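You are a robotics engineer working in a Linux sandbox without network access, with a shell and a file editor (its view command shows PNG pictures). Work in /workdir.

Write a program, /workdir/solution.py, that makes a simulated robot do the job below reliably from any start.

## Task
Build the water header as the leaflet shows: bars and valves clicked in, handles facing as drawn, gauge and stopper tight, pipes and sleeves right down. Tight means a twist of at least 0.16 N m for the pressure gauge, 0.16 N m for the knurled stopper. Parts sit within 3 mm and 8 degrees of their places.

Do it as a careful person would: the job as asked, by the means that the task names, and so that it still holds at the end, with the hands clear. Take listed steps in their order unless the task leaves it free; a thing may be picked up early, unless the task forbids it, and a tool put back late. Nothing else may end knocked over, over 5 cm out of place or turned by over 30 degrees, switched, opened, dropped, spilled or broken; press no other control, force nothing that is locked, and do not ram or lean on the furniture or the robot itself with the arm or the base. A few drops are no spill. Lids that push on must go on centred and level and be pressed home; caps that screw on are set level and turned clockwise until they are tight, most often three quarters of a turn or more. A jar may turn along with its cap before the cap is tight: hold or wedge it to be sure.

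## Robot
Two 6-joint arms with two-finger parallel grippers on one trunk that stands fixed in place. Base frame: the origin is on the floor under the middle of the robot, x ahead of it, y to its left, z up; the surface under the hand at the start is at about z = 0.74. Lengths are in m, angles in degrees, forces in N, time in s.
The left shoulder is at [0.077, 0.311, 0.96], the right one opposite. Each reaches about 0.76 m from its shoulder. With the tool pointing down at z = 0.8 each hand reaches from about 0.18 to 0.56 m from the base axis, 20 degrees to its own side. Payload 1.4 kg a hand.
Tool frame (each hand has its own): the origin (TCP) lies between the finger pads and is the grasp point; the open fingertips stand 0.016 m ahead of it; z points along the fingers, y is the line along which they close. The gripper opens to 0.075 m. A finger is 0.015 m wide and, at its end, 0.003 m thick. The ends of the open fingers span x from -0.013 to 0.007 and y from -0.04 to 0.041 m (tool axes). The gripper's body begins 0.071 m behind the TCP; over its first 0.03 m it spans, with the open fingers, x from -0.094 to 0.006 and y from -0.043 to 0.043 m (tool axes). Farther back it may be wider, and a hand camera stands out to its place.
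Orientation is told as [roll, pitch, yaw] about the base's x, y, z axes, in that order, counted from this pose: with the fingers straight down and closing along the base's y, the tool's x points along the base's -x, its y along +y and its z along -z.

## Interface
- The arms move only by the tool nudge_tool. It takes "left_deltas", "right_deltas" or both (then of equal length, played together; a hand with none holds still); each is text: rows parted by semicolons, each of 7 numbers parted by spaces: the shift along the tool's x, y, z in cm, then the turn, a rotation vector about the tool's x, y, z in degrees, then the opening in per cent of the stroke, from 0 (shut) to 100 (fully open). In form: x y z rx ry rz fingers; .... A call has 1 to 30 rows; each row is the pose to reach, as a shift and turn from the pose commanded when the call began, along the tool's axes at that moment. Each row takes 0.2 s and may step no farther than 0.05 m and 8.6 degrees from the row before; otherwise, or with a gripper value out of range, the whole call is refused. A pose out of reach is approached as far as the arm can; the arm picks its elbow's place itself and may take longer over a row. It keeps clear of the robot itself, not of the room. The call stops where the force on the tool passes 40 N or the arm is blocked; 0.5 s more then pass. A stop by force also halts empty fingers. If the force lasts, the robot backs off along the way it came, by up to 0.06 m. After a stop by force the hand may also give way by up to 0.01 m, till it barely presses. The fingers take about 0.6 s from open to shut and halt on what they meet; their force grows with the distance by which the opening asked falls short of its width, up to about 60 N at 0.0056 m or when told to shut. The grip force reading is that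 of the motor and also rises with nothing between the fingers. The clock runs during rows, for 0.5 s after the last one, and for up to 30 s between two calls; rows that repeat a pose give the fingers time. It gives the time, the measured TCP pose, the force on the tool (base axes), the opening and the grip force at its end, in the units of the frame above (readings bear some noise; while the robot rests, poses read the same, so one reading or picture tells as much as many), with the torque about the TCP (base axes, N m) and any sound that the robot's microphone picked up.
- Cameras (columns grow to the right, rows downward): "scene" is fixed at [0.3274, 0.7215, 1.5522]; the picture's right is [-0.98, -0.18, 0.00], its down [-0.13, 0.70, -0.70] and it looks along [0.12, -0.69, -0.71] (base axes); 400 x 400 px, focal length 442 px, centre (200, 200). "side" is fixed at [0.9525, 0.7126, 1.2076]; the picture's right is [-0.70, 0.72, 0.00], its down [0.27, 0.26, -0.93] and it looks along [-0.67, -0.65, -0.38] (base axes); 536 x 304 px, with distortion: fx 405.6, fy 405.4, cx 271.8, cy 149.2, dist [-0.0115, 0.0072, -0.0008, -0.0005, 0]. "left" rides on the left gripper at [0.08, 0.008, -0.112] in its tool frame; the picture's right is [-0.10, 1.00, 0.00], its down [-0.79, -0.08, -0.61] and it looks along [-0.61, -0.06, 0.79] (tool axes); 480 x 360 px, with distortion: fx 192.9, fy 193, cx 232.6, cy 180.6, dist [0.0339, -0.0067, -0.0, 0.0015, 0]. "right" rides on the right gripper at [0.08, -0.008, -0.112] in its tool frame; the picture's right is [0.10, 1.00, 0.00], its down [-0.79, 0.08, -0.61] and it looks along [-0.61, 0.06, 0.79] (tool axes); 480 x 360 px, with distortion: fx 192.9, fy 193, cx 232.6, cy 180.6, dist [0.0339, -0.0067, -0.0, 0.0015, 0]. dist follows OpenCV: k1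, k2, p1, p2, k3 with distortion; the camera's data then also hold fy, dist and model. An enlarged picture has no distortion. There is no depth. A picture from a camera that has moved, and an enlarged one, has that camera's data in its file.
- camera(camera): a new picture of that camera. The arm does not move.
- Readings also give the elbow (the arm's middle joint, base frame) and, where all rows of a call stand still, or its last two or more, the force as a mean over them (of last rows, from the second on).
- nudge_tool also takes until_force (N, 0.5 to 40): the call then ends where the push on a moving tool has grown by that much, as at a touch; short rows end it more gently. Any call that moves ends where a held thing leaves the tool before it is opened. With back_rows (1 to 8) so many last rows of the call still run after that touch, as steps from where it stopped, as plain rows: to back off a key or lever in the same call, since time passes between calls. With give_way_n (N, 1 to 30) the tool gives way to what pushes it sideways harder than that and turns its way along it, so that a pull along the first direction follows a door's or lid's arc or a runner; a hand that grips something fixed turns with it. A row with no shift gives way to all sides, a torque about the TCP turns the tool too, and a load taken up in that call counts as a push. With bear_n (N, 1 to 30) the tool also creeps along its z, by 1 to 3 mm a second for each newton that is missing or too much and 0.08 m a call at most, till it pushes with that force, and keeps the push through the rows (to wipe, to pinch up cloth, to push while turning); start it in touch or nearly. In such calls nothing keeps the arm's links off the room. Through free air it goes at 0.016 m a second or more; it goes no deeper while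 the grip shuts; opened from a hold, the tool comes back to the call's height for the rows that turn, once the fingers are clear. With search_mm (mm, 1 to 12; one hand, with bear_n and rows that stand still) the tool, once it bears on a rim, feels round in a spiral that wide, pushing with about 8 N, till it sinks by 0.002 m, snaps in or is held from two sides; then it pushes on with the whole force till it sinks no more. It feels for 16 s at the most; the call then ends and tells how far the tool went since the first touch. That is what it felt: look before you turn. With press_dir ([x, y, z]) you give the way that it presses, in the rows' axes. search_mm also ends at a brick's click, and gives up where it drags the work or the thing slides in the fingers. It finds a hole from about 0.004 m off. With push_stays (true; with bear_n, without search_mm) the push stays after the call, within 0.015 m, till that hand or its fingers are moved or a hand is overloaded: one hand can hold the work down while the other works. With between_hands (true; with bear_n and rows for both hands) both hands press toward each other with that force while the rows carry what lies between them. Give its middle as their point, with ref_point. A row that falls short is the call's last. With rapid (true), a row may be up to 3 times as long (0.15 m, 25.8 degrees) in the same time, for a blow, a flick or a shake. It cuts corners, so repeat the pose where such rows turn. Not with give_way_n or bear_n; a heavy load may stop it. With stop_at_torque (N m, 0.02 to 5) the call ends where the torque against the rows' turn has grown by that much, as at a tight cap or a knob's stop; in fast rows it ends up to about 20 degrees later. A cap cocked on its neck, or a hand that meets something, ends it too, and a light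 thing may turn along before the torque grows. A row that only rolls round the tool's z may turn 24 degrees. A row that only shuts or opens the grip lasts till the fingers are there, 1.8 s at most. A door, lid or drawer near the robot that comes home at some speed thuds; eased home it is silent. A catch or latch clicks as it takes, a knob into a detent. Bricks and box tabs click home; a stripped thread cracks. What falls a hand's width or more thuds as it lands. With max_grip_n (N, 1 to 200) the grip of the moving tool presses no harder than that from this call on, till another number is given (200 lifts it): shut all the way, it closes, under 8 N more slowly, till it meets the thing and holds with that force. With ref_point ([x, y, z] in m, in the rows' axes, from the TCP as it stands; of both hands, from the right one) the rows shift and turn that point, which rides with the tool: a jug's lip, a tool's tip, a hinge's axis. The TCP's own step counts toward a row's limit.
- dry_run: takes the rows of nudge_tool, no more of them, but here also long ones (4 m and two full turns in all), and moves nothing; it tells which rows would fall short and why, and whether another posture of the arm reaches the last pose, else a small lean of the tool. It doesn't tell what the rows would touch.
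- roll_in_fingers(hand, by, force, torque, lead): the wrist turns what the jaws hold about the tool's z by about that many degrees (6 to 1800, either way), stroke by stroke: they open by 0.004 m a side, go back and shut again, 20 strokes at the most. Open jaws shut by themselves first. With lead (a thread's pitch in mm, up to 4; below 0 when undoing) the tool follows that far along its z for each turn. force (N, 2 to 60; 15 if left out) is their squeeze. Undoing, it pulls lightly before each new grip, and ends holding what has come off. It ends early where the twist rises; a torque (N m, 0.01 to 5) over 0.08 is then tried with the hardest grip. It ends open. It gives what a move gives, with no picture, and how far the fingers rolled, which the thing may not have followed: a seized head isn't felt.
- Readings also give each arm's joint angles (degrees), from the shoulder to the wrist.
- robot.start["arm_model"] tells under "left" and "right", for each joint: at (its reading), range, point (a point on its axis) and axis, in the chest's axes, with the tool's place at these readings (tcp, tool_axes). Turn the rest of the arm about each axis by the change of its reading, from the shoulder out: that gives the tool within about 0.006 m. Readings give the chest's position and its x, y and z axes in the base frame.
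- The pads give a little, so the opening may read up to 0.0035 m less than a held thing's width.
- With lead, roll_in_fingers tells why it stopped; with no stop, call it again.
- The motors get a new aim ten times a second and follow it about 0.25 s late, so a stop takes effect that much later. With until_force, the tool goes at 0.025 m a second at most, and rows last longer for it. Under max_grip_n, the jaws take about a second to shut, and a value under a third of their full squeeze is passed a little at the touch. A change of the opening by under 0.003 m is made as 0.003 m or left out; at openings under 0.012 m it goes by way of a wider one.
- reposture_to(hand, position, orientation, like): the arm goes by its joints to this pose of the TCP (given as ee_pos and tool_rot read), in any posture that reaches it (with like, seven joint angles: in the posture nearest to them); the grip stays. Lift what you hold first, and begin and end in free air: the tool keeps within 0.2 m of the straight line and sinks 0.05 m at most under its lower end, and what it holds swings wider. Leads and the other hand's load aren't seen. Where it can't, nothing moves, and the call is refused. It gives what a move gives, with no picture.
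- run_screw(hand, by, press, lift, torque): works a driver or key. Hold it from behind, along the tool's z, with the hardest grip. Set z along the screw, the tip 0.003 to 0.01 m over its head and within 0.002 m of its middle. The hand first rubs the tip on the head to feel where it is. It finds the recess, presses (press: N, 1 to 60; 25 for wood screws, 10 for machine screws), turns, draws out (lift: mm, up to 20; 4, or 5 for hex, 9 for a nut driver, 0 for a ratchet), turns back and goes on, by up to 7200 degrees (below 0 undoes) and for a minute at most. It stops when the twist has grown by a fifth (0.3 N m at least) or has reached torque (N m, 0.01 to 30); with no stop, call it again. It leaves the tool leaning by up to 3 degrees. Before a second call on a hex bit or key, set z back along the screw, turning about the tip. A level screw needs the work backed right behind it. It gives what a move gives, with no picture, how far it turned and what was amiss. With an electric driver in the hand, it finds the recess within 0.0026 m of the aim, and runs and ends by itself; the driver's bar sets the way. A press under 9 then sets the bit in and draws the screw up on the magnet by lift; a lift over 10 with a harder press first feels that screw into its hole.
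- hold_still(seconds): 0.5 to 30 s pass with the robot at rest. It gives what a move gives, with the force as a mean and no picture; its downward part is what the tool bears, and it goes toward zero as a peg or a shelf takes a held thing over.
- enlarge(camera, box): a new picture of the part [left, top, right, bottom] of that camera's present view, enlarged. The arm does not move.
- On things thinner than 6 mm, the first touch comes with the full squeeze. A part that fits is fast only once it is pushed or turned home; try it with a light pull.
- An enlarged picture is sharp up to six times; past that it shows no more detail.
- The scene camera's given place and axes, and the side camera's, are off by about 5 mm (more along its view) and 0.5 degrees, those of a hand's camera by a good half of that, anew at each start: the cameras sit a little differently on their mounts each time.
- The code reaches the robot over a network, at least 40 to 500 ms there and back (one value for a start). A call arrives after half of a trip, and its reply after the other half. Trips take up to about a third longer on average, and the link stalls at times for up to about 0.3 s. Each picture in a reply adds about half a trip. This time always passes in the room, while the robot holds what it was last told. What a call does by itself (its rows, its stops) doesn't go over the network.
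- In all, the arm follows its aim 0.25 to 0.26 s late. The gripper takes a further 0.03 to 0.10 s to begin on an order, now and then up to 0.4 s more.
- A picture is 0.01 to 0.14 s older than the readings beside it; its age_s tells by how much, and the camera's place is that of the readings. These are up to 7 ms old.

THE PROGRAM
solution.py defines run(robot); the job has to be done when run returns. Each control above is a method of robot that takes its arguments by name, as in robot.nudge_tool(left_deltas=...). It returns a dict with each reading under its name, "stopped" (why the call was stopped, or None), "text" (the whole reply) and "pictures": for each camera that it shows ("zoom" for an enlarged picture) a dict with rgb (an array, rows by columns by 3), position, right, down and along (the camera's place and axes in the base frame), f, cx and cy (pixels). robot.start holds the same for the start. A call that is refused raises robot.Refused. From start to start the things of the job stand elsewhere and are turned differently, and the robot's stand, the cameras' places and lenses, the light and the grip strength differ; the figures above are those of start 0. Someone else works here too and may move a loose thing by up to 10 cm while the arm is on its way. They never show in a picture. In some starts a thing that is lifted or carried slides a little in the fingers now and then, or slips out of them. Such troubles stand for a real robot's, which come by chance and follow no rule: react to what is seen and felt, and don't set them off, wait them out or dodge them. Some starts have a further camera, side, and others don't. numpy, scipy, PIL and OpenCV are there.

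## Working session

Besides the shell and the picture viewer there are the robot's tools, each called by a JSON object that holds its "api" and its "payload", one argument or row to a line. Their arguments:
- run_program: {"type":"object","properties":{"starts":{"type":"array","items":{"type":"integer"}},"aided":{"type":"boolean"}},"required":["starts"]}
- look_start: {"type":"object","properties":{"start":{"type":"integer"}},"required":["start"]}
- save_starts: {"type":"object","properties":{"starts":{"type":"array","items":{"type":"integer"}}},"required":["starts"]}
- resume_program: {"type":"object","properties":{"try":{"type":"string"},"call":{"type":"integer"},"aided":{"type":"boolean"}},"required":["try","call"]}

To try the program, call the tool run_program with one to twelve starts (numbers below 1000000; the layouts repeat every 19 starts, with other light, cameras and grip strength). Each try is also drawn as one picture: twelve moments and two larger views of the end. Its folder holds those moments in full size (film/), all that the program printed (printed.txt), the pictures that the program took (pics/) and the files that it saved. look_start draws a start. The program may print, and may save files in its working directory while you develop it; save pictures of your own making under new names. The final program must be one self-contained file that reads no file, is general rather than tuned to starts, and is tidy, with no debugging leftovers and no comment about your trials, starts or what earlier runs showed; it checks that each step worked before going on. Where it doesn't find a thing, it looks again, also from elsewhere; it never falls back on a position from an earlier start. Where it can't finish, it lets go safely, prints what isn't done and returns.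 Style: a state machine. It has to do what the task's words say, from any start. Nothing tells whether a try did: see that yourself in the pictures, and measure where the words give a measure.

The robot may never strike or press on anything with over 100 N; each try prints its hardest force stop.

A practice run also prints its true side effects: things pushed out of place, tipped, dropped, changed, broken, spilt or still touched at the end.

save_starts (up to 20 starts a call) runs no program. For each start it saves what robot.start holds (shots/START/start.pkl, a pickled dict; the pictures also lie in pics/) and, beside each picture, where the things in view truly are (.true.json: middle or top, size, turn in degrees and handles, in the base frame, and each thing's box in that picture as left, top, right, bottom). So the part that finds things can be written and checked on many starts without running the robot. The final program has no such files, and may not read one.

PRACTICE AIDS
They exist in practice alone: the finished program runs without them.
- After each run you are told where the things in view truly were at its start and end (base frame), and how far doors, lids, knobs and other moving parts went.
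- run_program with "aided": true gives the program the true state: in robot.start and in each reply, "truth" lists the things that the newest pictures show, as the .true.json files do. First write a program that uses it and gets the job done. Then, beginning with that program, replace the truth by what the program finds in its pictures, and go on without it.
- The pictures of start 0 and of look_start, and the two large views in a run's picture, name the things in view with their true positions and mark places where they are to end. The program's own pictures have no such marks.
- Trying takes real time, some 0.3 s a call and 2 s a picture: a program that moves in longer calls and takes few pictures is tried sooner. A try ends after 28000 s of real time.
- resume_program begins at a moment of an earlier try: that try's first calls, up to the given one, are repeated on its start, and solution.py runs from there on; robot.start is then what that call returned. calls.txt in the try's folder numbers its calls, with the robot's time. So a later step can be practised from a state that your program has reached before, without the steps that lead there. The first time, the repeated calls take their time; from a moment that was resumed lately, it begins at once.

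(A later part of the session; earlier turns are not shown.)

```bash
cd /workdir && cat src/30_vision.py
```

```text
# ---------------------------------------------------------------- pictures

def colour_features(rgb):
    """Redness, blueness and brightness on log scales."""
    logs = np.log(np.maximum(rgb, 0) + np.float32(8))
    return np.stack([logs[..., 0] - logs[..., 1], logs[..., 2] - logs[..., 1], logs.mean(-1)], -1)


class View:
    """A picture without distortion, and the pose of the camera on its mount."""

    def __init__(self, picture, mount=None):
        self.f, self.centre = picture["f"], np.array([picture["cx"], picture["cy"]]) - 0.5
        self.rgb = np.asarray(picture["rgb"], np.float32)
        self.size = np.array(self.rgb.shape[1::-1])
        if "dist" in picture:
            lens, ideal = (np.array([[self.f, 0, self.centre[0]], [0, fy, self.centre[1]], [0, 0, 1]])
                           for fy in (picture["fy"], self.f))
            maps = cv2.initUndistortRectifyMap(lens, np.array(picture["dist"], float), None, ideal,
                                               tuple(self.size), cv2.CV_32FC1)
            self.rgb = cv2.remap(self.rgb, *maps, cv2.INTER_CUBIC, borderMode=cv2.BORDER_REPLICATE)
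        self.frame = pose(picture["position"], nearest_turn(np.c_[picture["right"], picture["down"], picture["along"]]))
        self.mount, self.tint, self.blurred, self.hidden = mount, np.zeros(3), {}, None

    @property
    def eye(self):
        return self.frame[:3, 3]

    def project(self, points):
        local = (points - self.eye) @ self.frame[:3, :3]
        depth = np.maximum(local[..., 2], 1e-4)
        return local[..., :2] * (self.f / depth)[..., None] + self.centre, depth

    def rays(self, pixels):
        flat = (pixels - self.centre) / self.f
        return unit(np.concatenate([flat, np.ones_like(flat[..., :1])], -1)) @ self.frame[:3, :3].T

    def holds(self, pixels, margin=3):
        return ((pixels > margin) & (pixels < self.size - 1 - margin)).all(-1)

    def shows(self, pixels):
        """Whether pixels lie in the picture and aren't hidden by the robot."""
        columns, rows = np.clip(pixels, 0, self.size - 1).astype(int).T
        return self.holds(pixels) & ~self.hidden[rows, columns]

    def sight(self, body):
        """How well a still shows a body: the part of it that is in the picture, times its scale there."""
        pixels, depth = self.project(carry(body.frame, body.shape.swatches[0]))
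        return self.shows(pixels).mean() * self.f / norm(body.middle - self.eye)

    def mask(self, solids, margin):
        """The pixels that are covered by the hulls of some sets of points."""
        mask = np.zeros(self.size[::-1], np.uint8)
        for points in solids:
            pixels, depth = self.project(points)
            if (depth > 0.01).sum() > 2:
                hull = cv2.convexHull(np.clip(pixels[depth > 0.01], -5000, 5000).round().astype(np.int32))
                cv2.fillConvexPoly(mask, hull, 1)
        return cv2.dilate(mask, np.ones((2 * margin + 1,) * 2, np.uint8)) > 0

    def still(self):
        """A copy that no longer rides on the arm."""
        still = copy(self)
        still.mount = None
        return still

    def box_round(self, points):
        """A box of the picture's proportions that holds some points, or None if they aren't in view."""
        pixels = self.project(np.asarray(points))[0]
        if not self.holds(pixels.mean(0), 10):
            return None
        low, high = pixels.min(0) - 8, pixels.max(0) + 8
        half = self.size / 2 * np.clip(((high - low) / self.size).max(), 1 / 5, 0.7)
        middle = np.clip((low + high) / 2, half + 1, self.size - half - 1)
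        return [int(n) for n in np.r_[middle - half, middle + half]]

    def sample(self, pixels, blur):
        blur = round(2 * blur) / 2 + 0.2
        if blur not in self.blurred:
            self.blurred[blur] = cv2.GaussianBlur(self.rgb, (0, 0), blur)
        return cv2.remap(self.blurred[blur], pixels.astype(np.float32), None, cv2.INTER_LINEAR,
                         borderMode=cv2.BORDER_REPLICATE)

    def adapt(self, tint):
        """Takes the bench's hue as known, and its brightness from the wood in this picture."""
        colours = colour_features(self.rgb[::6, ::6]).reshape(-1, 3)
        wooden = norm(colours[:, :2] - tint[:2]) < 0.07
        self.tint = np.r_[tint[:2], np.median(np.r_[colours[wooden, 2] - 0.05, [tint[2]] * 150])]

    def likeness(self, rgb):
        """For each colour, its row in the table LIKENESS."""
        cells = (colour_features(rgb) - self.tint - COLOUR_LOW) / COLOUR_STEP + 0.5
        return np.ravel_multi_index(tuple(np.moveaxis(cells.astype(int), -1, 0)), COLOUR_CELLS, mode="clip")


def nearest_turn(matrix):
    u, _, v = np.linalg.svd(matrix)
    return u @ v


class Outline:
    """The edges that a scene should show in a view, and the evidence across each of them."""

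    STEPS = 14

    def __init__(self, view, scene, wanted):
        self.view, self.scene = view, scene
        rows = [np.zeros((0, 8))]
        pixels, depth = view.project(scene.centre)
        shown = view.holds(pixels, -(2 * view.f * scene.reach / depth)[:, None])
        for i in np.nonzero(shown & (scene.crisp > 0) & wanted[scene.owner])[0]:
            rows.append(self.candidates(i))
        rows = np.vstack(rows)
        pixels, depth = view.project(rows[:, :3])
        along = (view.project(rows[:, :3] + 1e-4 * rows[:, 3:6])[0] - pixels) * (depth / view.f / 1e-4)[:, None]
        keep = view.holds(pixels, 4) & (depth > 0.04) & (norm(along) > 0.3)
        if view.mount is None:
            keep &= view.shows(pixels)
        rows, pixels, depth, along = rows[keep], pixels[keep], depth[keep], along[keep]
        solid, scale = rows[:, 6].astype(int), view.f / depth
        across = unit(along) @ [[0, 1], [-1, 0]]
        side = np.maximum(1.0, 0.6 * MM * scale)
        one, two = (scene.cast(view.eye, view.rays(pixels + s * side[:, None] * across)) for s in (-1, 1))
        front = norm(rows[:, :3] - view.eye) - 2 * MM - 3 * side / scale
        keep = (one[1] == solid) | (two[1] == solid)
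        for hit in (one, two):
            keep &= (hit[1] == solid) | (hit[0] > front)
        step = abs(one[0] - two[0]) > 4 * MM + 6 * side / scale
        keep &= (one[2] != two[2]) | step | ((one[3] * two[3]).sum(1) < 0.7)
        self.points, self.pixels, self.across = rows[keep, :3], pixels[keep], across[keep]
        self.solid, self.scale, self.owner = solid[keep], scale[keep], scene.owner[solid[keep]]
        self.materials = np.c_[one[2], two[2]][keep]
        self.own = np.c_[one[1] == solid, two[1] == solid][keep]
        plain = (self.materials[:, 0] == self.materials[:, 1]) & (scene.bore[self.solid] == 0)
        self.length = (rows[:, 7] * np.minimum(norm(along), 1))[keep] * scene.crisp[self.solid]
        self.length *= np.where(plain, 0.35, 1)
        slope = ((self.pixels - view.centre) * self.across).sum(1) / view.f
        self.pull = (np.c_[self.across, -slope] * self.scale[:, None]) @ view.frame[:3, :3].T

    def candidates(self, i):
        """Rows of point, direction, solid and length for the edges of a solid that face the camera."""
        solid, frame = self.scene.solids[i], self.scene.frame[i]
        eye = (self.view.eye - frame[:3, 3]) @ frame[:3, :3]
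        stride = int(np.clip(max(3.5 * norm(eye) / self.view.f, solid.reach / 25) / MM, 2, 9))
        edges = solid.edges[stride // 2::stride]
        sight = eye - edges[:, :3]
        edges = edges[((sight * edges[:, 6:9]).sum(1) > 0) | ((sight * edges[:, 9:]).sum(1) > 0), :6]
        if 0 < solid.radius < norm(eye[:2]):
            count = int(2 * solid.half[2] / (stride * MM))
            levels = np.outer((np.arange(count) - (count - 1) / 2) * stride * MM, Z)
            for sign in (-1, 1):
                angle = np.arctan2(eye[1], eye[0]) + sign * np.arccos(solid.radius / norm(eye[:2]))
                line = levels + solid.radius * np.array([np.cos(angle), np.sin(angle), 0])
                edges = np.vstack([edges, np.c_[line, np.tile(Z, (count, 1))]])
        return np.c_[carry(frame, edges[:, :3]), edges[:, 3:] @ frame[:3, :3].T,
                     np.tile([i, stride * MM], (len(edges), 1))]

    def measure(self, reach):
        """Looks for edges up to reach (pixels, for each point) to both sides."""
        view, n = self.view, self.STEPS
        self.step = np.clip(reach / (n - 4), np.maximum(0.6, 0.2 * MM * self.scale), None)
        self.evidence = self.offsets = np.zeros((len(self.points), 2 * n - 5))
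        if not len(self.points):
            return
        line = self.pixels[:, None] + (np.arange(-n, n + 1) * self.step[:, None])[..., None] * self.across[:, None]
        aside = (self.across @ [[0, 1], [-1, 0]] * np.maximum(1.2, 0.6 * MM * self.scale)[:, None])[:, None]
        lanes = [view.sample(line + s * aside, 0.45 * np.median(self.step) + 0.2) for s in (-1, 0, 1)]
        colours = sum(lanes) / 3
        level = colours[:, 1:-1].mean(-1) + 25
        slope = norm(colours[:, 2:] - colours[:, :-2])
        drift = norm(lanes[2] - lanes[0])[:, 1:-1] * (self.step[:, None] / norm(aside))
        left, middle, right = slope[:, 1:-3], slope[:, 2:-2], slope[:, 3:-1]
        contrast = (np.maximum(slope - 1.2 * drift, 0) / level)[:, 2:-2]
        peak = (middle >= left) & (middle > right)
        cells = view.likeness(colours)
        before, after = cells[:, :-6], cells[:, 6:]
        first, second = self.materials[:, :1], self.materials[:, 1:]
        floor = np.where(self.own, 0.15, 0.5)
        fits = (np.maximum(LIKENESS[before, first], floor[:, :1]) * np.maximum(LIKENESS[after, second], floor[:, 1:]))
        spills = np.maximum(LIKENESS[after, first] - LIKENESS[after, second],
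                            LIKENESS[before, second] - LIKENESS[before, first])
        self.evidence = peak * contrast ** 2 / (contrast ** 2 + 0.07 ** 2) * fits * (1 - 0.7 * np.clip(spills, 0, 1))
        fine = np.clip((left - right) / (2 * (left - 2 * middle + right) - 1e-6), -0.5, 0.5)
        self.offsets = (np.arange(3 - n, n - 2) + fine) * self.step[:, None]

    def match(self, shift, width):
        """For edges shifted by so many pixels: where their evidence lies, and how much there is."""
        weights = self.evidence * np.exp(-0.5 * ((self.offsets - shift[:, None]) / width[:, None]) ** 2)
        sharp = weights ** 2
        best = weights.max(1, initial=0)
        return (sharp * self.offsets).sum(1) / (sharp.sum(1) + 1e-12), best * 1.25 / (best + 0.25)

    def profile(self, width):
        """Evidence as a function of the shift in steps, widened for a coarse search."""
        n = self.evidence.shape[1]
        kernel = np.exp(-0.5 * ((np.arange(-2, n + 2)[:, None] - np.arange(n)) / width) ** 2)
        kernel[[0, -1]] = 0
        return (self.evidence[:, None] * kernel).max(2, initial=0) * self.length[:, None]


class Fit:
    """Moves the camera mounts and the bodies, as far as their covariances allow, onto the edges seen."""

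    def __init__(self, views, bodies, wanted=None):
        self.views, self.bodies = views, bodies
        self.wanted = np.array([wanted is None or b in wanted for b in bodies])
        nodes = [v.mount for v in views] + [b for b, w in zip(bodies, self.wanted) if w and self.in_sight(b)]
        self.nodes = [n for n in dict.fromkeys(nodes) if n is not None and n.cov is not None]
        self.slots = {n: slice(6 * i, 6 * i + 6) for i, n in enumerate(self.nodes)}
        self.prior = np.zeros((6 * len(self.nodes),) * 2)
        for node, slot in self.slots.items():
            self.prior[slot, slot] = np.linalg.inv(node.cov)
        self.moved = np.zeros(len(self.prior))
        self.cov = np.linalg.inv(self.prior)

    def in_sight(self, body):
        for view in self.views:
            pixel, depth = view.project(body.middle)
            if view.holds(pixel, -1.5 * view.f * body.shape.size / depth):
                return True
        return False

    def run(self, searches=1, rounds=2):
        for i in range(searches):
            self.observe(self.cov * 0.2 ** i, 2.6)
            self.apply(self.settle(self.search(0.45 ** i), (1.6, 1.2)))
        for i in range(rounds):
            self.observe(self.cov, 0)
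            self.apply(self.settle(0 * self.moved, (3, 2, 1.5, 1.5) if i == 0 else (2, 1.5, 1.3)))
        return self

    def commit(self):
        """Keeps what was learnt as the bodies' new covariances."""
        for node, slot in self.slots.items():
            node.cov = self.posterior[slot, slot] + 0.02 * (node.cov - self.posterior[slot, slot])
        return self

    def observe(self, cov, sigmas):
        scene = Scene(self.bodies)
        self.outlines = [Outline(view, scene, self.wanted) for view in self.views]
        self.slopes = [self.slope(outline) for outline in self.outlines]
        for outline, slope in zip(self.outlines, self.slopes):
            outline.measure(sigmas * np.sqrt(np.maximum((slope @ cov * slope).sum(1), 0)))

    def slope(self, outline):
        """How far each edge point moves across itself for each twist of each node."""
        out = np.zeros((len(outline.points), len(self.moved)))
        for node, slot in self.slots.items():
            rides = np.array([b is node or b.holder is node for b in self.bodies], float)
            sign = (rides - (outline.view.mount is node))[outline.owner]
            rows = np.nonzero(sign)[0]
            pull = outline.pull[rows] * sign[rows, None]
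            out[rows, slot] = np.c_[pull, np.cross(outline.points[rows] - node.middle, pull)]
        return out

    def search(self, spread):
        """A random search, node by node, for the twists with the most evidence."""
        slope = np.vstack([s / o.step[:, None] for s, o in zip(self.slopes, self.outlines)]).astype(np.float32)
        profiles = [np.vstack([o.profile(width) for o in self.outlines]) for width in (2.0, 1.0)]
        twist, last = 0 * self.moved, profiles[0].shape[1] - 1
        for node, slot in self.slots.items():
            rows = np.nonzero(slope[:, slot].any(1))[0]
            stride = 1 + len(rows) // 500
            rows = rows[::stride]
            base = slope[rows] @ twist + last / 2 + 0.5
            root, best = np.linalg.cholesky(node.cov) * spread, np.zeros((1, 6))
            for size, count, profile in ((1.1, 700, 0), (0.4, 300, 0), (0.2, 200, 1), (0.1, 200, 1)):
                tries = np.vstack([best, best[RNG.integers(len(best), size=count)]
                                   + size * RNG.normal(size=(count, 6)) @ root.T])
                cells = np.clip(base + tries.astype(np.float32) @ slope[rows, slot].T, 0, last).astype(int)
                gain = profiles[profile][rows, cells].sum(1) * stride / (4 * MM)
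                total = tries + self.moved[slot]
                best = tries[np.argsort(0.3 * (total @ self.prior[slot, slot] * total).sum(1) - gain)[:8]]
            twist[slot] = best[0]
        return twist

    def settle(self, twist, widths):
        for width in widths:
            matrix, vector = self.prior.copy(), -self.prior @ self.moved
            found, length = np.zeros((2, len(self.bodies)))
            for outline, slope in zip(self.outlines, self.slopes):
                offset, share = outline.match(slope @ twist, width * outline.step + 0.15 * MM * outline.scale)
                noise = (0.4 * outline.step) ** 2 + 0.3 ** 2 + (0.2 * MM * outline.scale) ** 2
                outline.offset, outline.share = offset, share
                outline.weight = share * outline.length / (8 * MM) / noise
                matrix += slope.T * outline.weight @ slope
                vector += slope.T @ (outline.weight * offset)
                found += np.bincount(outline.owner, share * outline.length, len(found))
                length += np.bincount(outline.owner, outline.length, len(found))
            twist = np.linalg.solve(matrix, vector)
        self.posterior = np.linalg.inv(matrix)
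        for i in np.nonzero(self.wanted)[0]:
            self.bodies[i].seen, self.bodies[i].support = length[i], found[i] / (length[i] + 1e-9)
        return twist

    def apply(self, twist):
        self.moved += twist
        for node, slot in reversed(self.slots.items()):
            motion = twist_about(twist[slot], node.middle)
            riders = [b for b in self.bodies if b.holder is node] + [v for v in self.views if v.mount is node]
            for thing in [node] + riders:
                thing.frame = motion @ thing.frame
```

```bash
cd /workdir && cat src/45_cell.py src/50_chart.py
```

```text
# ---------------------------------------------------------------- moving and looking

class Setback(Exception):
    """A step went wrong in a way that a new attempt may mend."""


class Cell:
    """The robot's two arms, and what is known of the things round them."""

    def __init__(self, robot):
        self.robot = robot
        self.arms = [Arm(hand, robot.start) for hand in HANDS]
        self.bench = Body("bench", BENCH_TOP, pose(BENCH_Z * Z))
        self.things = [self.bench, Body("trunk", TRUNK, pose())]
        self.stopped, self.text, self.clicks = None, "", 0

    @property
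    def bodies(self):
        return self.things + [body for arm in self.arms for body in arm.bodies]

    def other(self, arm):
        return self.arms[arm is self.arms[0]]

    def obstacles(self, arm, without=(), with_other=True):
        bodies = [b for b in self.things if b is not arm.held and b not in without]
        return Scene(bodies + (self.other(arm).bodies if with_other else []))

    # ---- moving

    def call(self, control, **arguments):
        reply = getattr(self.robot, control)(**arguments)
        for arm in self.arms:
            arm.read(reply)
        self.stopped, self.text = reply["stopped"], reply["text"]
        heard = " ".join(line for line in self.text.splitlines() if line.startswith("heard"))
        self.clicks += heard.count("snap") - heard.count("pop")

    def command(self, arm, poses, **options):
        """Plays commanded poses. After a stop the arms' aims aren't known."""
        if arm.astray:
            self.regain_aim(arm)
        poses = arm.paced(poses)
        for start in range(0, len(poses), 30):
            part = poses[start:start + 30]
            self.call("nudge_tool", **{arm.hand + "_deltas": arm.rows(part)}, **options)
            arm.sent = part[-1]
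            if self.stopped or "out of reach" in self.text:
                self.stopped = self.stopped or "out of reach"
                for each in self.arms:
                    each.sent, each.astray = each.reading, True
                return

    def strive(self, arm, aims, **options):
        """Plays aims for the joints."""
        self.command(arm, tool_frame(arm.hand, np.clip(aims, LOWEST, HIGHEST)), **options)

    def follow(self, arm, path, free=True, **options):
        """Moves along a path of joint readings; free tells that nothing is touched at its end."""
        aims, start = arm.aims(path), arm.q
        self.strive(arm, np.vstack([aims, aims[-1]]), **options)
        if free and not self.stopped:
            arm.learn_lag(aims[-1], start if len(path) < 4 else path[-4])

    def glide(self, arm, *frames, step=12 * MM, **options):
        """Moves the true hand in straight lines through frames, as far as they are within its reach."""
        path, last = [], arm.frame
        for frame in frames:
            gap = difference(frame, last)
            count = int(max(norm(gap[:3]), 0.2 * norm(gap[3:])) / step) + 1
            path.extend(blend(last, frame, np.arange(1, count + 1) / count))
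            last = frame
        path = arm.model.joints(np.array(path))
        reach = np.argmin(np.r_[slack(path) > min(slack(arm.q), 0) - DEG, False])
        if reach:
            self.follow(arm, path[:reach], **options)

    def tap(self, arm, step):
        """Moves sticking joints by small steps: a short pulse breaks each one loose."""
        def pulse(angles):
            return TAP_GAIN * (np.maximum(angles, 0) / DEG) ** 0.75 * DEG

        way, start, rest = np.sign(step), arm.q, arm.rest()
        cells = (step > 0).astype(int), np.arange(6)
        peak = rest + way * (arm.sticking[cells] + pulse(abs(step)))
        rows = [peak, rest + step]
        if step[0]:
            peak[0] = rest[0] + step[0] + way[0] * arm.sticking[cells][0]
            rows[1:1] = [np.r_[peak[0], rows[1][1:]]] * 2
        self.strive(arm, np.array(rows))
        gone = way * (arm.q - start)
        lack = 0.4 * (pulse(abs(step)) - pulse(gone)) + 0.05 * DEG * (gone < 0.3 * abs(step))
        arm.sticking[cells] += abs(way) * np.clip(lack, -0.25 * DEG, 0.25 * DEG)
        arm.sticking = np.clip(arm.sticking, 0.4 * STICKING, 1.5 * STICKING + 0.5 * DEG)
        slip = (arm.q - start) * (1 - abs(way)) * [0, 1, 1, 1, 0.5, 0.5]
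        arm.lag -= np.clip(slip, -0.3 * DEG, 0.3 * DEG) * (abs(slip) > 0.15 * DEG)
        arm.lag = np.clip(arm.lag, np.outer([-1.8, 0.2], DRAG), np.outer([-0.2, 1.8], DRAG))

    def steer(self, arm, spot, target, weights, tolerance, sinking=False, taps=4):
        """Taps until a frame that rides on the tool is at a target, or will land on it; tells if it was so already."""
        slants = tolerance / weights[3:]
        for done in range(taps):
            error, slope, drop = arm.miss(spot, target, sinking)
            error[3:] -= np.clip(error[3:], -slants, slants)
            if norm(error[:3]) > 18 * MM:
                break
            if sinking and not 0.45 * DEG < drop < 2.7 * DEG:
                self.swing(arm, drop - 1.2 * DEG)
            elif norm(error * weights) > tolerance * (0.8 if done else 1):
                self.tap(arm, arm.correction(error * weights, slope * weights, (0, 3, 4, 5) + (() if sinking else (1,))))
            else:
                return not done
        return False

    def swing(self, arm, angle):
        """Lowers or raises the hand by the shoulder alone, which leaves the other joints stuck where they are."""
        step = np.sign(angle) * np.eye(6)[1]
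        if abs(angle) < 1.6 * DEG:
            self.tap(arm, abs(angle) * step)
        else:
            aim = arm.rest() + step * max(abs(angle) + DRAG[1], arm.sticking[int(angle > 0), 1] + 0.9 * DEG)
            self.strive(arm, np.array([aim, aim]))

    def shove(self, arm, frame, force, runway=None):
        """Aims the joints so far beyond a frame of the hand that its load is pushed down with a force for a moment.

        A little force aside is added where the soft wrist would else be bent too far.
        Along a runway, on which the load could slide, the aim stays a little behind.
        """
        q = arm.model.joints(frame)
        levers = arm.levers(q, inverse(arm.grasp)[:3, 3])
        forces = np.vstack([share * circle(24) - Z for share in np.arange(0, 0.45, 0.05)])
        strains = force * forces @ levers.T / STIFFNESS
        if runway is not None:
            along = levers @ runway
            strains -= np.outer(strains @ along + 2 * MM, along / STIFFNESS / (along ** 2 / STIFFNESS).sum())
        strain = strains[(np.maximum(abs(strains[:, 3:]).max(1), 7 * DEG) + DEG * norm(forces[:, :2])).argmin()]
        rest = q + arm.lag.mean(0)
        peak = rest + strain + DRAG * np.clip(strain / (2 * DEG), -1, 1)
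        self.strive(arm, np.array([(rest + peak) / 2, peak, peak, peak, rest]))

    def relax(self, arm):
        self.strive(arm, np.array([arm.rest()] * 2))

    def grip(self, arm, opening, force=200):
        arm.opening = opening
        self.command(arm, [arm.sent], max_grip_n=force)

    def regain_aim(self, arm):
        """Gives the arm an absolute aim where it stands."""
        aim, arm.astray = tool_frame(arm.hand, np.clip(arm.rest(), LOWEST, HIGHEST)), False
        euler = Rotation.from_matrix(aim[:3, :3] @ DOWN).as_euler("xyz", degrees=True)
        with suppress(self.robot.Refused):
            self.call("reposture_to", hand=arm.hand, position=aim[:3, 3].tolist(), orientation=euler.tolist(),
                      like=arm.angles.tolist())
            arm.sent = aim

    def travel(self, arm, frame):
        """Moves the hand to a frame by a way that keeps clear of everything; the hold on a load is checked later."""
        goal = arm.model.joints(frame)
        for _ in range(2):
            path = Router(arm, self.obstacles(arm)).route(arm.q, goal) if slack(goal) > -DEG else None
            if path is None:
                raise Setback("no free way for the %s arm" % arm.hand)
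            self.follow(arm, path)
            if "left the tool" not in self.text:
                break
        if self.stopped:
            raise Setback("the %s arm was stopped on its way" % arm.hand)

    def park(self, arm):
        side = np.sign(SHOULDER[arm.hand][1])
        frame = leaning(np.array([0.27, side * 0.44, 1.0]), side * 25 * DEG, 0.0)
        if norm(difference(frame, arm.frame)[:3]) > 0.04:
            self.travel(arm, frame)
            arm.astray = True

    def park_both(self):
        """Parks both arms; if the first is hemmed in, the second makes way."""
        with suppress(Setback):
            self.park(self.arms[0])
        for arm in reversed(self.arms):
            self.park(arm)

    # ---- looking

    def viewpoint(self, arm, point, through, eyes, span, ghosts=()):
        """A frame of the hand whose camera sees a point from another side than some eyes, through nothing but some bodies."""
        count, scene, others = 4000, self.obstacles(arm), Scene(self.other(arm).bodies + list(ghosts))
        frames = leaning(0 * Z, RNG.uniform(-np.pi, np.pi, count), RNG.uniform(0, 88, count) * DEG)
        frames = frames @ pose(axes=turn(np.outer(RNG.normal(size=count) * 35 * DEG, Z)))
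        rays = unit(np.c_[RNG.uniform(-0.35, -0.15, count), RNG.uniform(-0.3, 0.3, count), np.ones(count)])
        rays, ranges = (frames[:, :3, :3] @ rays[..., None])[..., 0], RNG.uniform(*span, count)
        frames = shifted(frames, point - rays * ranges[:, None] - carry(frames, arm.camera[:3, 3]))
        q = arm.model.joints(frames)
        costs = ranges / 0.15 + 0.3 * abs(q[:, 4:]).sum(1) + 5 * np.clip(rays[:, 2] + 0.38, 0, 1)
        for eye in eyes:
            costs += 3 / len(eyes) * (1 - abs(np.cross(rays, unit((point - eye) * [1, 1, 0]))[:, 2]))
        order = np.argsort(costs)
        order = order[slack(q[order]) > 8 * DEG][:400]
        order = order[clearances(arm, frames[order], STROKE, others, margin=0.03) > 0.029]
        screens = self.obstacles(arm, through)
        for i in order[clearances(arm, frames[order], STROKE, scene) > 0.025]:
            eye = point - rays[i] * ranges[i]
            depths = screens.cast(eye, unit(point + 6 * MM * np.vstack([np.eye(3), -np.eye(3)]) - eye))[0]
            if (depths > ranges[i] - 0.02).sum() > 4:
                return frames[i]
        return None

    def snap(self, arm, box=None):
        if box is None:
            picture = self.robot.camera(camera=arm.hand)["pictures"][arm.hand]
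        else:
            picture = self.robot.enlarge(camera=arm.hand, box=box)["pictures"]["zoom"]
        view = View(picture, arm.palm)
        if box is None:
            arm.lens = view
        view.arm, view.width, view.q = arm, arm.width, arm.q
        self.recall(view)
        bodies = arm.bodies[:3] + ([arm.held] if arm.held else []) + self.other(arm).bodies
        view.hidden = view.mask([points for body in bodies for points in body.corners()], int(view.f / 45))
        return view

    @staticmethod
    def recall(view):
        """Thinks of an arm as standing where it stood for a view."""
        arm = view.arm
        arm.width = view.width
        arm.take(view.q)
        view.frame = arm.frame @ arm.camera
        view.adapt(arm.tint)

    def fit(self, views, searches=1, wanted=None, looseness=0.3):
        """Fits the hands and the things to views, and keeps what is learnt."""
        before = [(arm.palm.middle, arm.frame) for arm in self.arms]
        for arm in self.arms:
            arm.model.loosen(looseness)
            arm.palm.cov = arm.model.doubt(arm.q)
        for view in views:
            view.frame = view.arm.frame @ view.arm.camera
        fit = Fit(views, self.bodies, self.things if wanted is None else wanted).run(searches).commit()
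        for arm, (middle, frame) in zip(self.arms, before):
            if arm.palm in fit.slots:
                if arm.held:
                    arm.hold(arm.held)
                arm.model.learn(arm.q, np.r_[arm.palm.middle - middle, difference(arm.frame, frame)[3:]], arm.palm.cov)
                arm.arrange(arm.model.frame(arm.q))
        return fit

    def zoom(self, arm, points):
        """An enlarged picture of some points, or a plain one if they aren't in view."""
        lens = copy(arm.lens)
        lens.frame = arm.frame @ arm.camera
        return self.snap(arm, lens.box_round(points))

    def look(self, arm, searches=1):
        view = self.snap(arm)
        self.fit([view], searches)
        return view

    @staticmethod
    def fit_mount(hand, views):
        """Fits the camera's place on a hand to views of its fingers; gives how well they suit, and that place."""
        mount, supports = Body("camera", CAMERA_BOX, CAMERA[hand] @ pose(-CAMERA_BOX.middle), doubt(4, 5, 0.25, 0.25)), []
        for i, view in enumerate(2 * views):
            fingers = [Body("finger", FINGERS[side], pose(side * view.width / 2 * Y)) for side in (-1, 1)]
            view.mount, view.frame = mount, mount.frame @ pose(CAMERA_BOX.middle)
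            Fit([view], fingers + [Body("palm", PALM, pose())]).run(0 if i else 3).commit()
            mount.cov = mount.cov * 1.5
            supports += [finger.support for finger in fingers]
        return np.mean(supports), view.frame

    def calibrate_camera(self, arm, views):
        """Finds where the camera sits on the hand, from views of the fingers at two openings."""
        fits = [self.fit_mount(arm.hand, order) for order in 2 * (views, views[::-1])]
        support, arm.camera = max(fits, key=lambda fit: fit[0])
        if support < 0.4:
            raise Setback("the %s camera doesn't show the fingers" % arm.hand)


# ---------------------------------------------------------------- charting the bench


class Chart(Cell):
    """Finds the things on the bench in the views of a survey."""

    def __init__(self, robot):
        super().__init__(robot)
        self.board, self.furniture, self.views = None, {}, []

    def learn_tint(self, arm, views):
        """Takes the colour of the bare strip of bench before the robot."""
        strip = np.c_[RNG.uniform([0.22, -0.45], [0.36, 0.5], (900, 2)), np.full(900, BENCH_Z)]
        colours = []
        for view in views:
            pixels = view.project(strip)[0]
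            columns, rows = pixels[view.shows(pixels)].astype(int).T
            colours.append(view.rgb[rows, columns])
        arm.tint = np.median(colour_features(np.vstack(colours)), 0)
        for view in views:
            view.adapt(arm.tint)

    @contextmanager
    def recalling(self, views):
        """Thinks of the arms, for a while, as standing where they stood for some views."""
        now = [(arm, arm.q, arm.width) for arm in self.arms]
        for view in views:
            self.recall(view)
        yield
        for arm, q, arm.width in now:
            arm.take(q)

    def review(self, views, searches=1):
        for view in views:
            with self.recalling([view]):
                self.fit([view], searches)

    def trial(self, views, frame):
        """Fits a board and both hands to views; gives the board and what the arms would learn, but keeps nothing."""
        board, models = Body("board", BOARD, frame, doubt(20, 0.01, 0.01, 4)), [arm.model for arm in self.arms]
        self.things.append(board)
        for arm in self.arms:
            arm.model = copy(arm.model)
        with self.recalling(views):
            self.fit(views, 4)
        self.things.pop()
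        learnt = [arm.model for arm in self.arms]
        for arm, arm.model in zip(self.arms, models):
            arm.take(arm.q)
        return board, learnt

    def find_board(self, views):
        """Finds the board with one view of each arm; it then anchors everything else."""
        region = np.array([[0.35, -0.2], [0.7, 0.2]])
        frames = [frame for view in 2 * views for frame in Finder([view]).hunt_flat(BOARD, region)[:3]]
        boards = [self.trial(views, frame)[0] for frame in frames]
        if not any(board.support > 0.5 for board in boards):
            raise Setback("the board isn't in sight")
        board, learnt = self.trial(views, max(boards, key=lambda board: board.support ** 3 * board.seen).frame)
        for arm, arm.model in zip(self.arms, learnt):
            arm.take(arm.q)
        self.board, board.cov = board, None
        self.things += [board, Body("rack", RACK, board.frame)]

    def best(self, finder, name, shape, frames, cov, ground=None):
        """Fits a shape to the edges from each of some frames; gives the body that suits edges and colours best."""
        bodies = [Body(name, shape, frame, cov) for frame in frames]
        for body in bodies:
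            views = sorted(finder.views, key=lambda view: -view.sight(body))[:6]
            Fit(views, self.things + [body], [body]).run(2).commit()
            self.rate(body, finder, ground)
        return max(bodies, key=lambda body: body.merit, default=None)

    def rate(self, body, finder, ground):
        """Quality tells how well a body suits the pictures; merit also counts how much of them it accounts for."""
        if body.shape.flat:
            body.merit = body.quality = finder.score(body.frame[None], body.shape.swatches)[0][0] * body.support
        else:
            total, area = finder.cover(body, self.things)
            fault = ground.fault(body.shape, body.frame) if ground else 0
            body.quality = total / (area + 300) * body.support * max(1 - fault, 0)
            body.merit = body.quality * np.sqrt(area) * (1.15 if body.frame[2, 2] > 0.95 else 1)

    def finder(self, views):
        finder = Finder([view.still() for view in views])
        for body in self.things:
            if body.shape.crisp.any():
                finder.explain(body)
        return finder

    def region(self, low=(-9, -9), high=(9, 9)):
        """A part of the bench, given from the board's middle."""
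        return self.board.frame[:2, 3] + np.clip([low, high], *BENCH_SPAN)

    def front_places(self):
        """Points on the strip of bench before the board."""
        return np.array(list(product(self.board.frame[0, 3] - [0.245, 0.2, 0.155], np.arange(-0.24, 0.25, 0.08), [BENCH_Z])))

    def find_furniture(self, views):
        """Finds the leaflet and the trays, which are turned no more than a little; the pipes help to tell theirs."""
        for name, shape, region in (("leaflet", LEAFLET, self.region((0.08, -0.25), (9, 0.25))),
                                    ("pipe tray", PIPE_TRAY, self.region((-0.22, 0.22), (0.15, 0.48))),
                                    ("parts tray", PARTS_TRAY, self.region((-0.22, -0.48), (0.15, -0.22)))):
            finder, before = self.finder(views), [self.furniture[name].frame] if name in self.furniture else []
            sought = FULL_PIPE_TRAY if shape is PIPE_TRAY and not before else shape
            body = self.best(finder, name, sought, before + list(finder.hunt_flat(sought, region)), doubt(8, 0.01, 0.01, 3))
            if body is None:
                raise Setback("the %s isn't in sight" % name)
            body.shape, self.furniture[name] = shape, body
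            self.things.append(body)

    def missing(self, names=KINDS):
        """The names of the parts that haven't been found, one for each."""
        found = [body.name for body in self.things]
        return [name for name in names for _ in range(KINDS[name].count - found.count(name))]

    def candidates(self, finder, ground, name, region):
        """The best body of a kind at each likely place, until there are enough good ones."""
        shape, bodies = KINDS[name].shape, []
        for _, seeds in zip(range(10), finder.places(shape, region)):
            bodies.append(self.best(finder, name, shape, finder.hunt(shape, ground, seeds), doubt(2, 2, 5, 5), ground))
            good = [body for body in bodies if body.quality > 0.27]
            if len(good) and len(finder.distinct(shape, np.array([b.frame for b in good]), 9)) >= len(self.missing([name])):
                break
        return bodies

    @staticmethod
    def settle(body, ground):
        """Stands a nearly upright part right up, and lifts a small one out of the ground."""
        shape = body.shape
        if shape.reversible and body.frame[2, 2] < 0:
            body.frame = body.frame @ KINDS[body.name].twins[-1]
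        if body.frame[2, 2] > np.cos((14 if shape.reversible else 6) * DEG) and shape.size < 0.05:
            body.frame = turned(body.frame, turn_vector(turn_onto(body.frame[:3, 2], Z)), body.middle)
            body.cov = doubt(1, 0.7, 0.5, 2)
        gap = ground.gaps(shape, body.frame[None], ground.low)[0][0]
        if -5 * MM < gap < (3 * MM if shape.reversible else 0):
            body.frame = shifted(body.frame, -gap * Z)

    def find_parts(self, views, region):
        """Finds the parts that are missing: the big before the small, and the plain cases first."""
        finder, ground, names, pool = self.finder(views), Ground(self.things), list(KINDS), []
        for group, least in ((names[:2], 0.2), (names[2:4], 0.2), (names[4:], 0.17), (names, 0.13), (names, 0.09)):
            for name in dict.fromkeys(self.missing(group)):
                pool += self.candidates(finder, ground, name, region)
            while True:
                open_ones = [body for body in pool if body.quality > least and body.name in self.missing(group)]
                if not open_ones:
                    break
                chosen = max(open_ones, key=lambda body: body.merit)
                self.settle(chosen, ground)
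                self.things.append(chosen)
                finder.explain(chosen)
                pool.remove(chosen)
                for body in pool:
                    if norm(body.middle - chosen.middle) < body.shape.size + chosen.shape.size:
                        self.rate(body, finder, ground)
```

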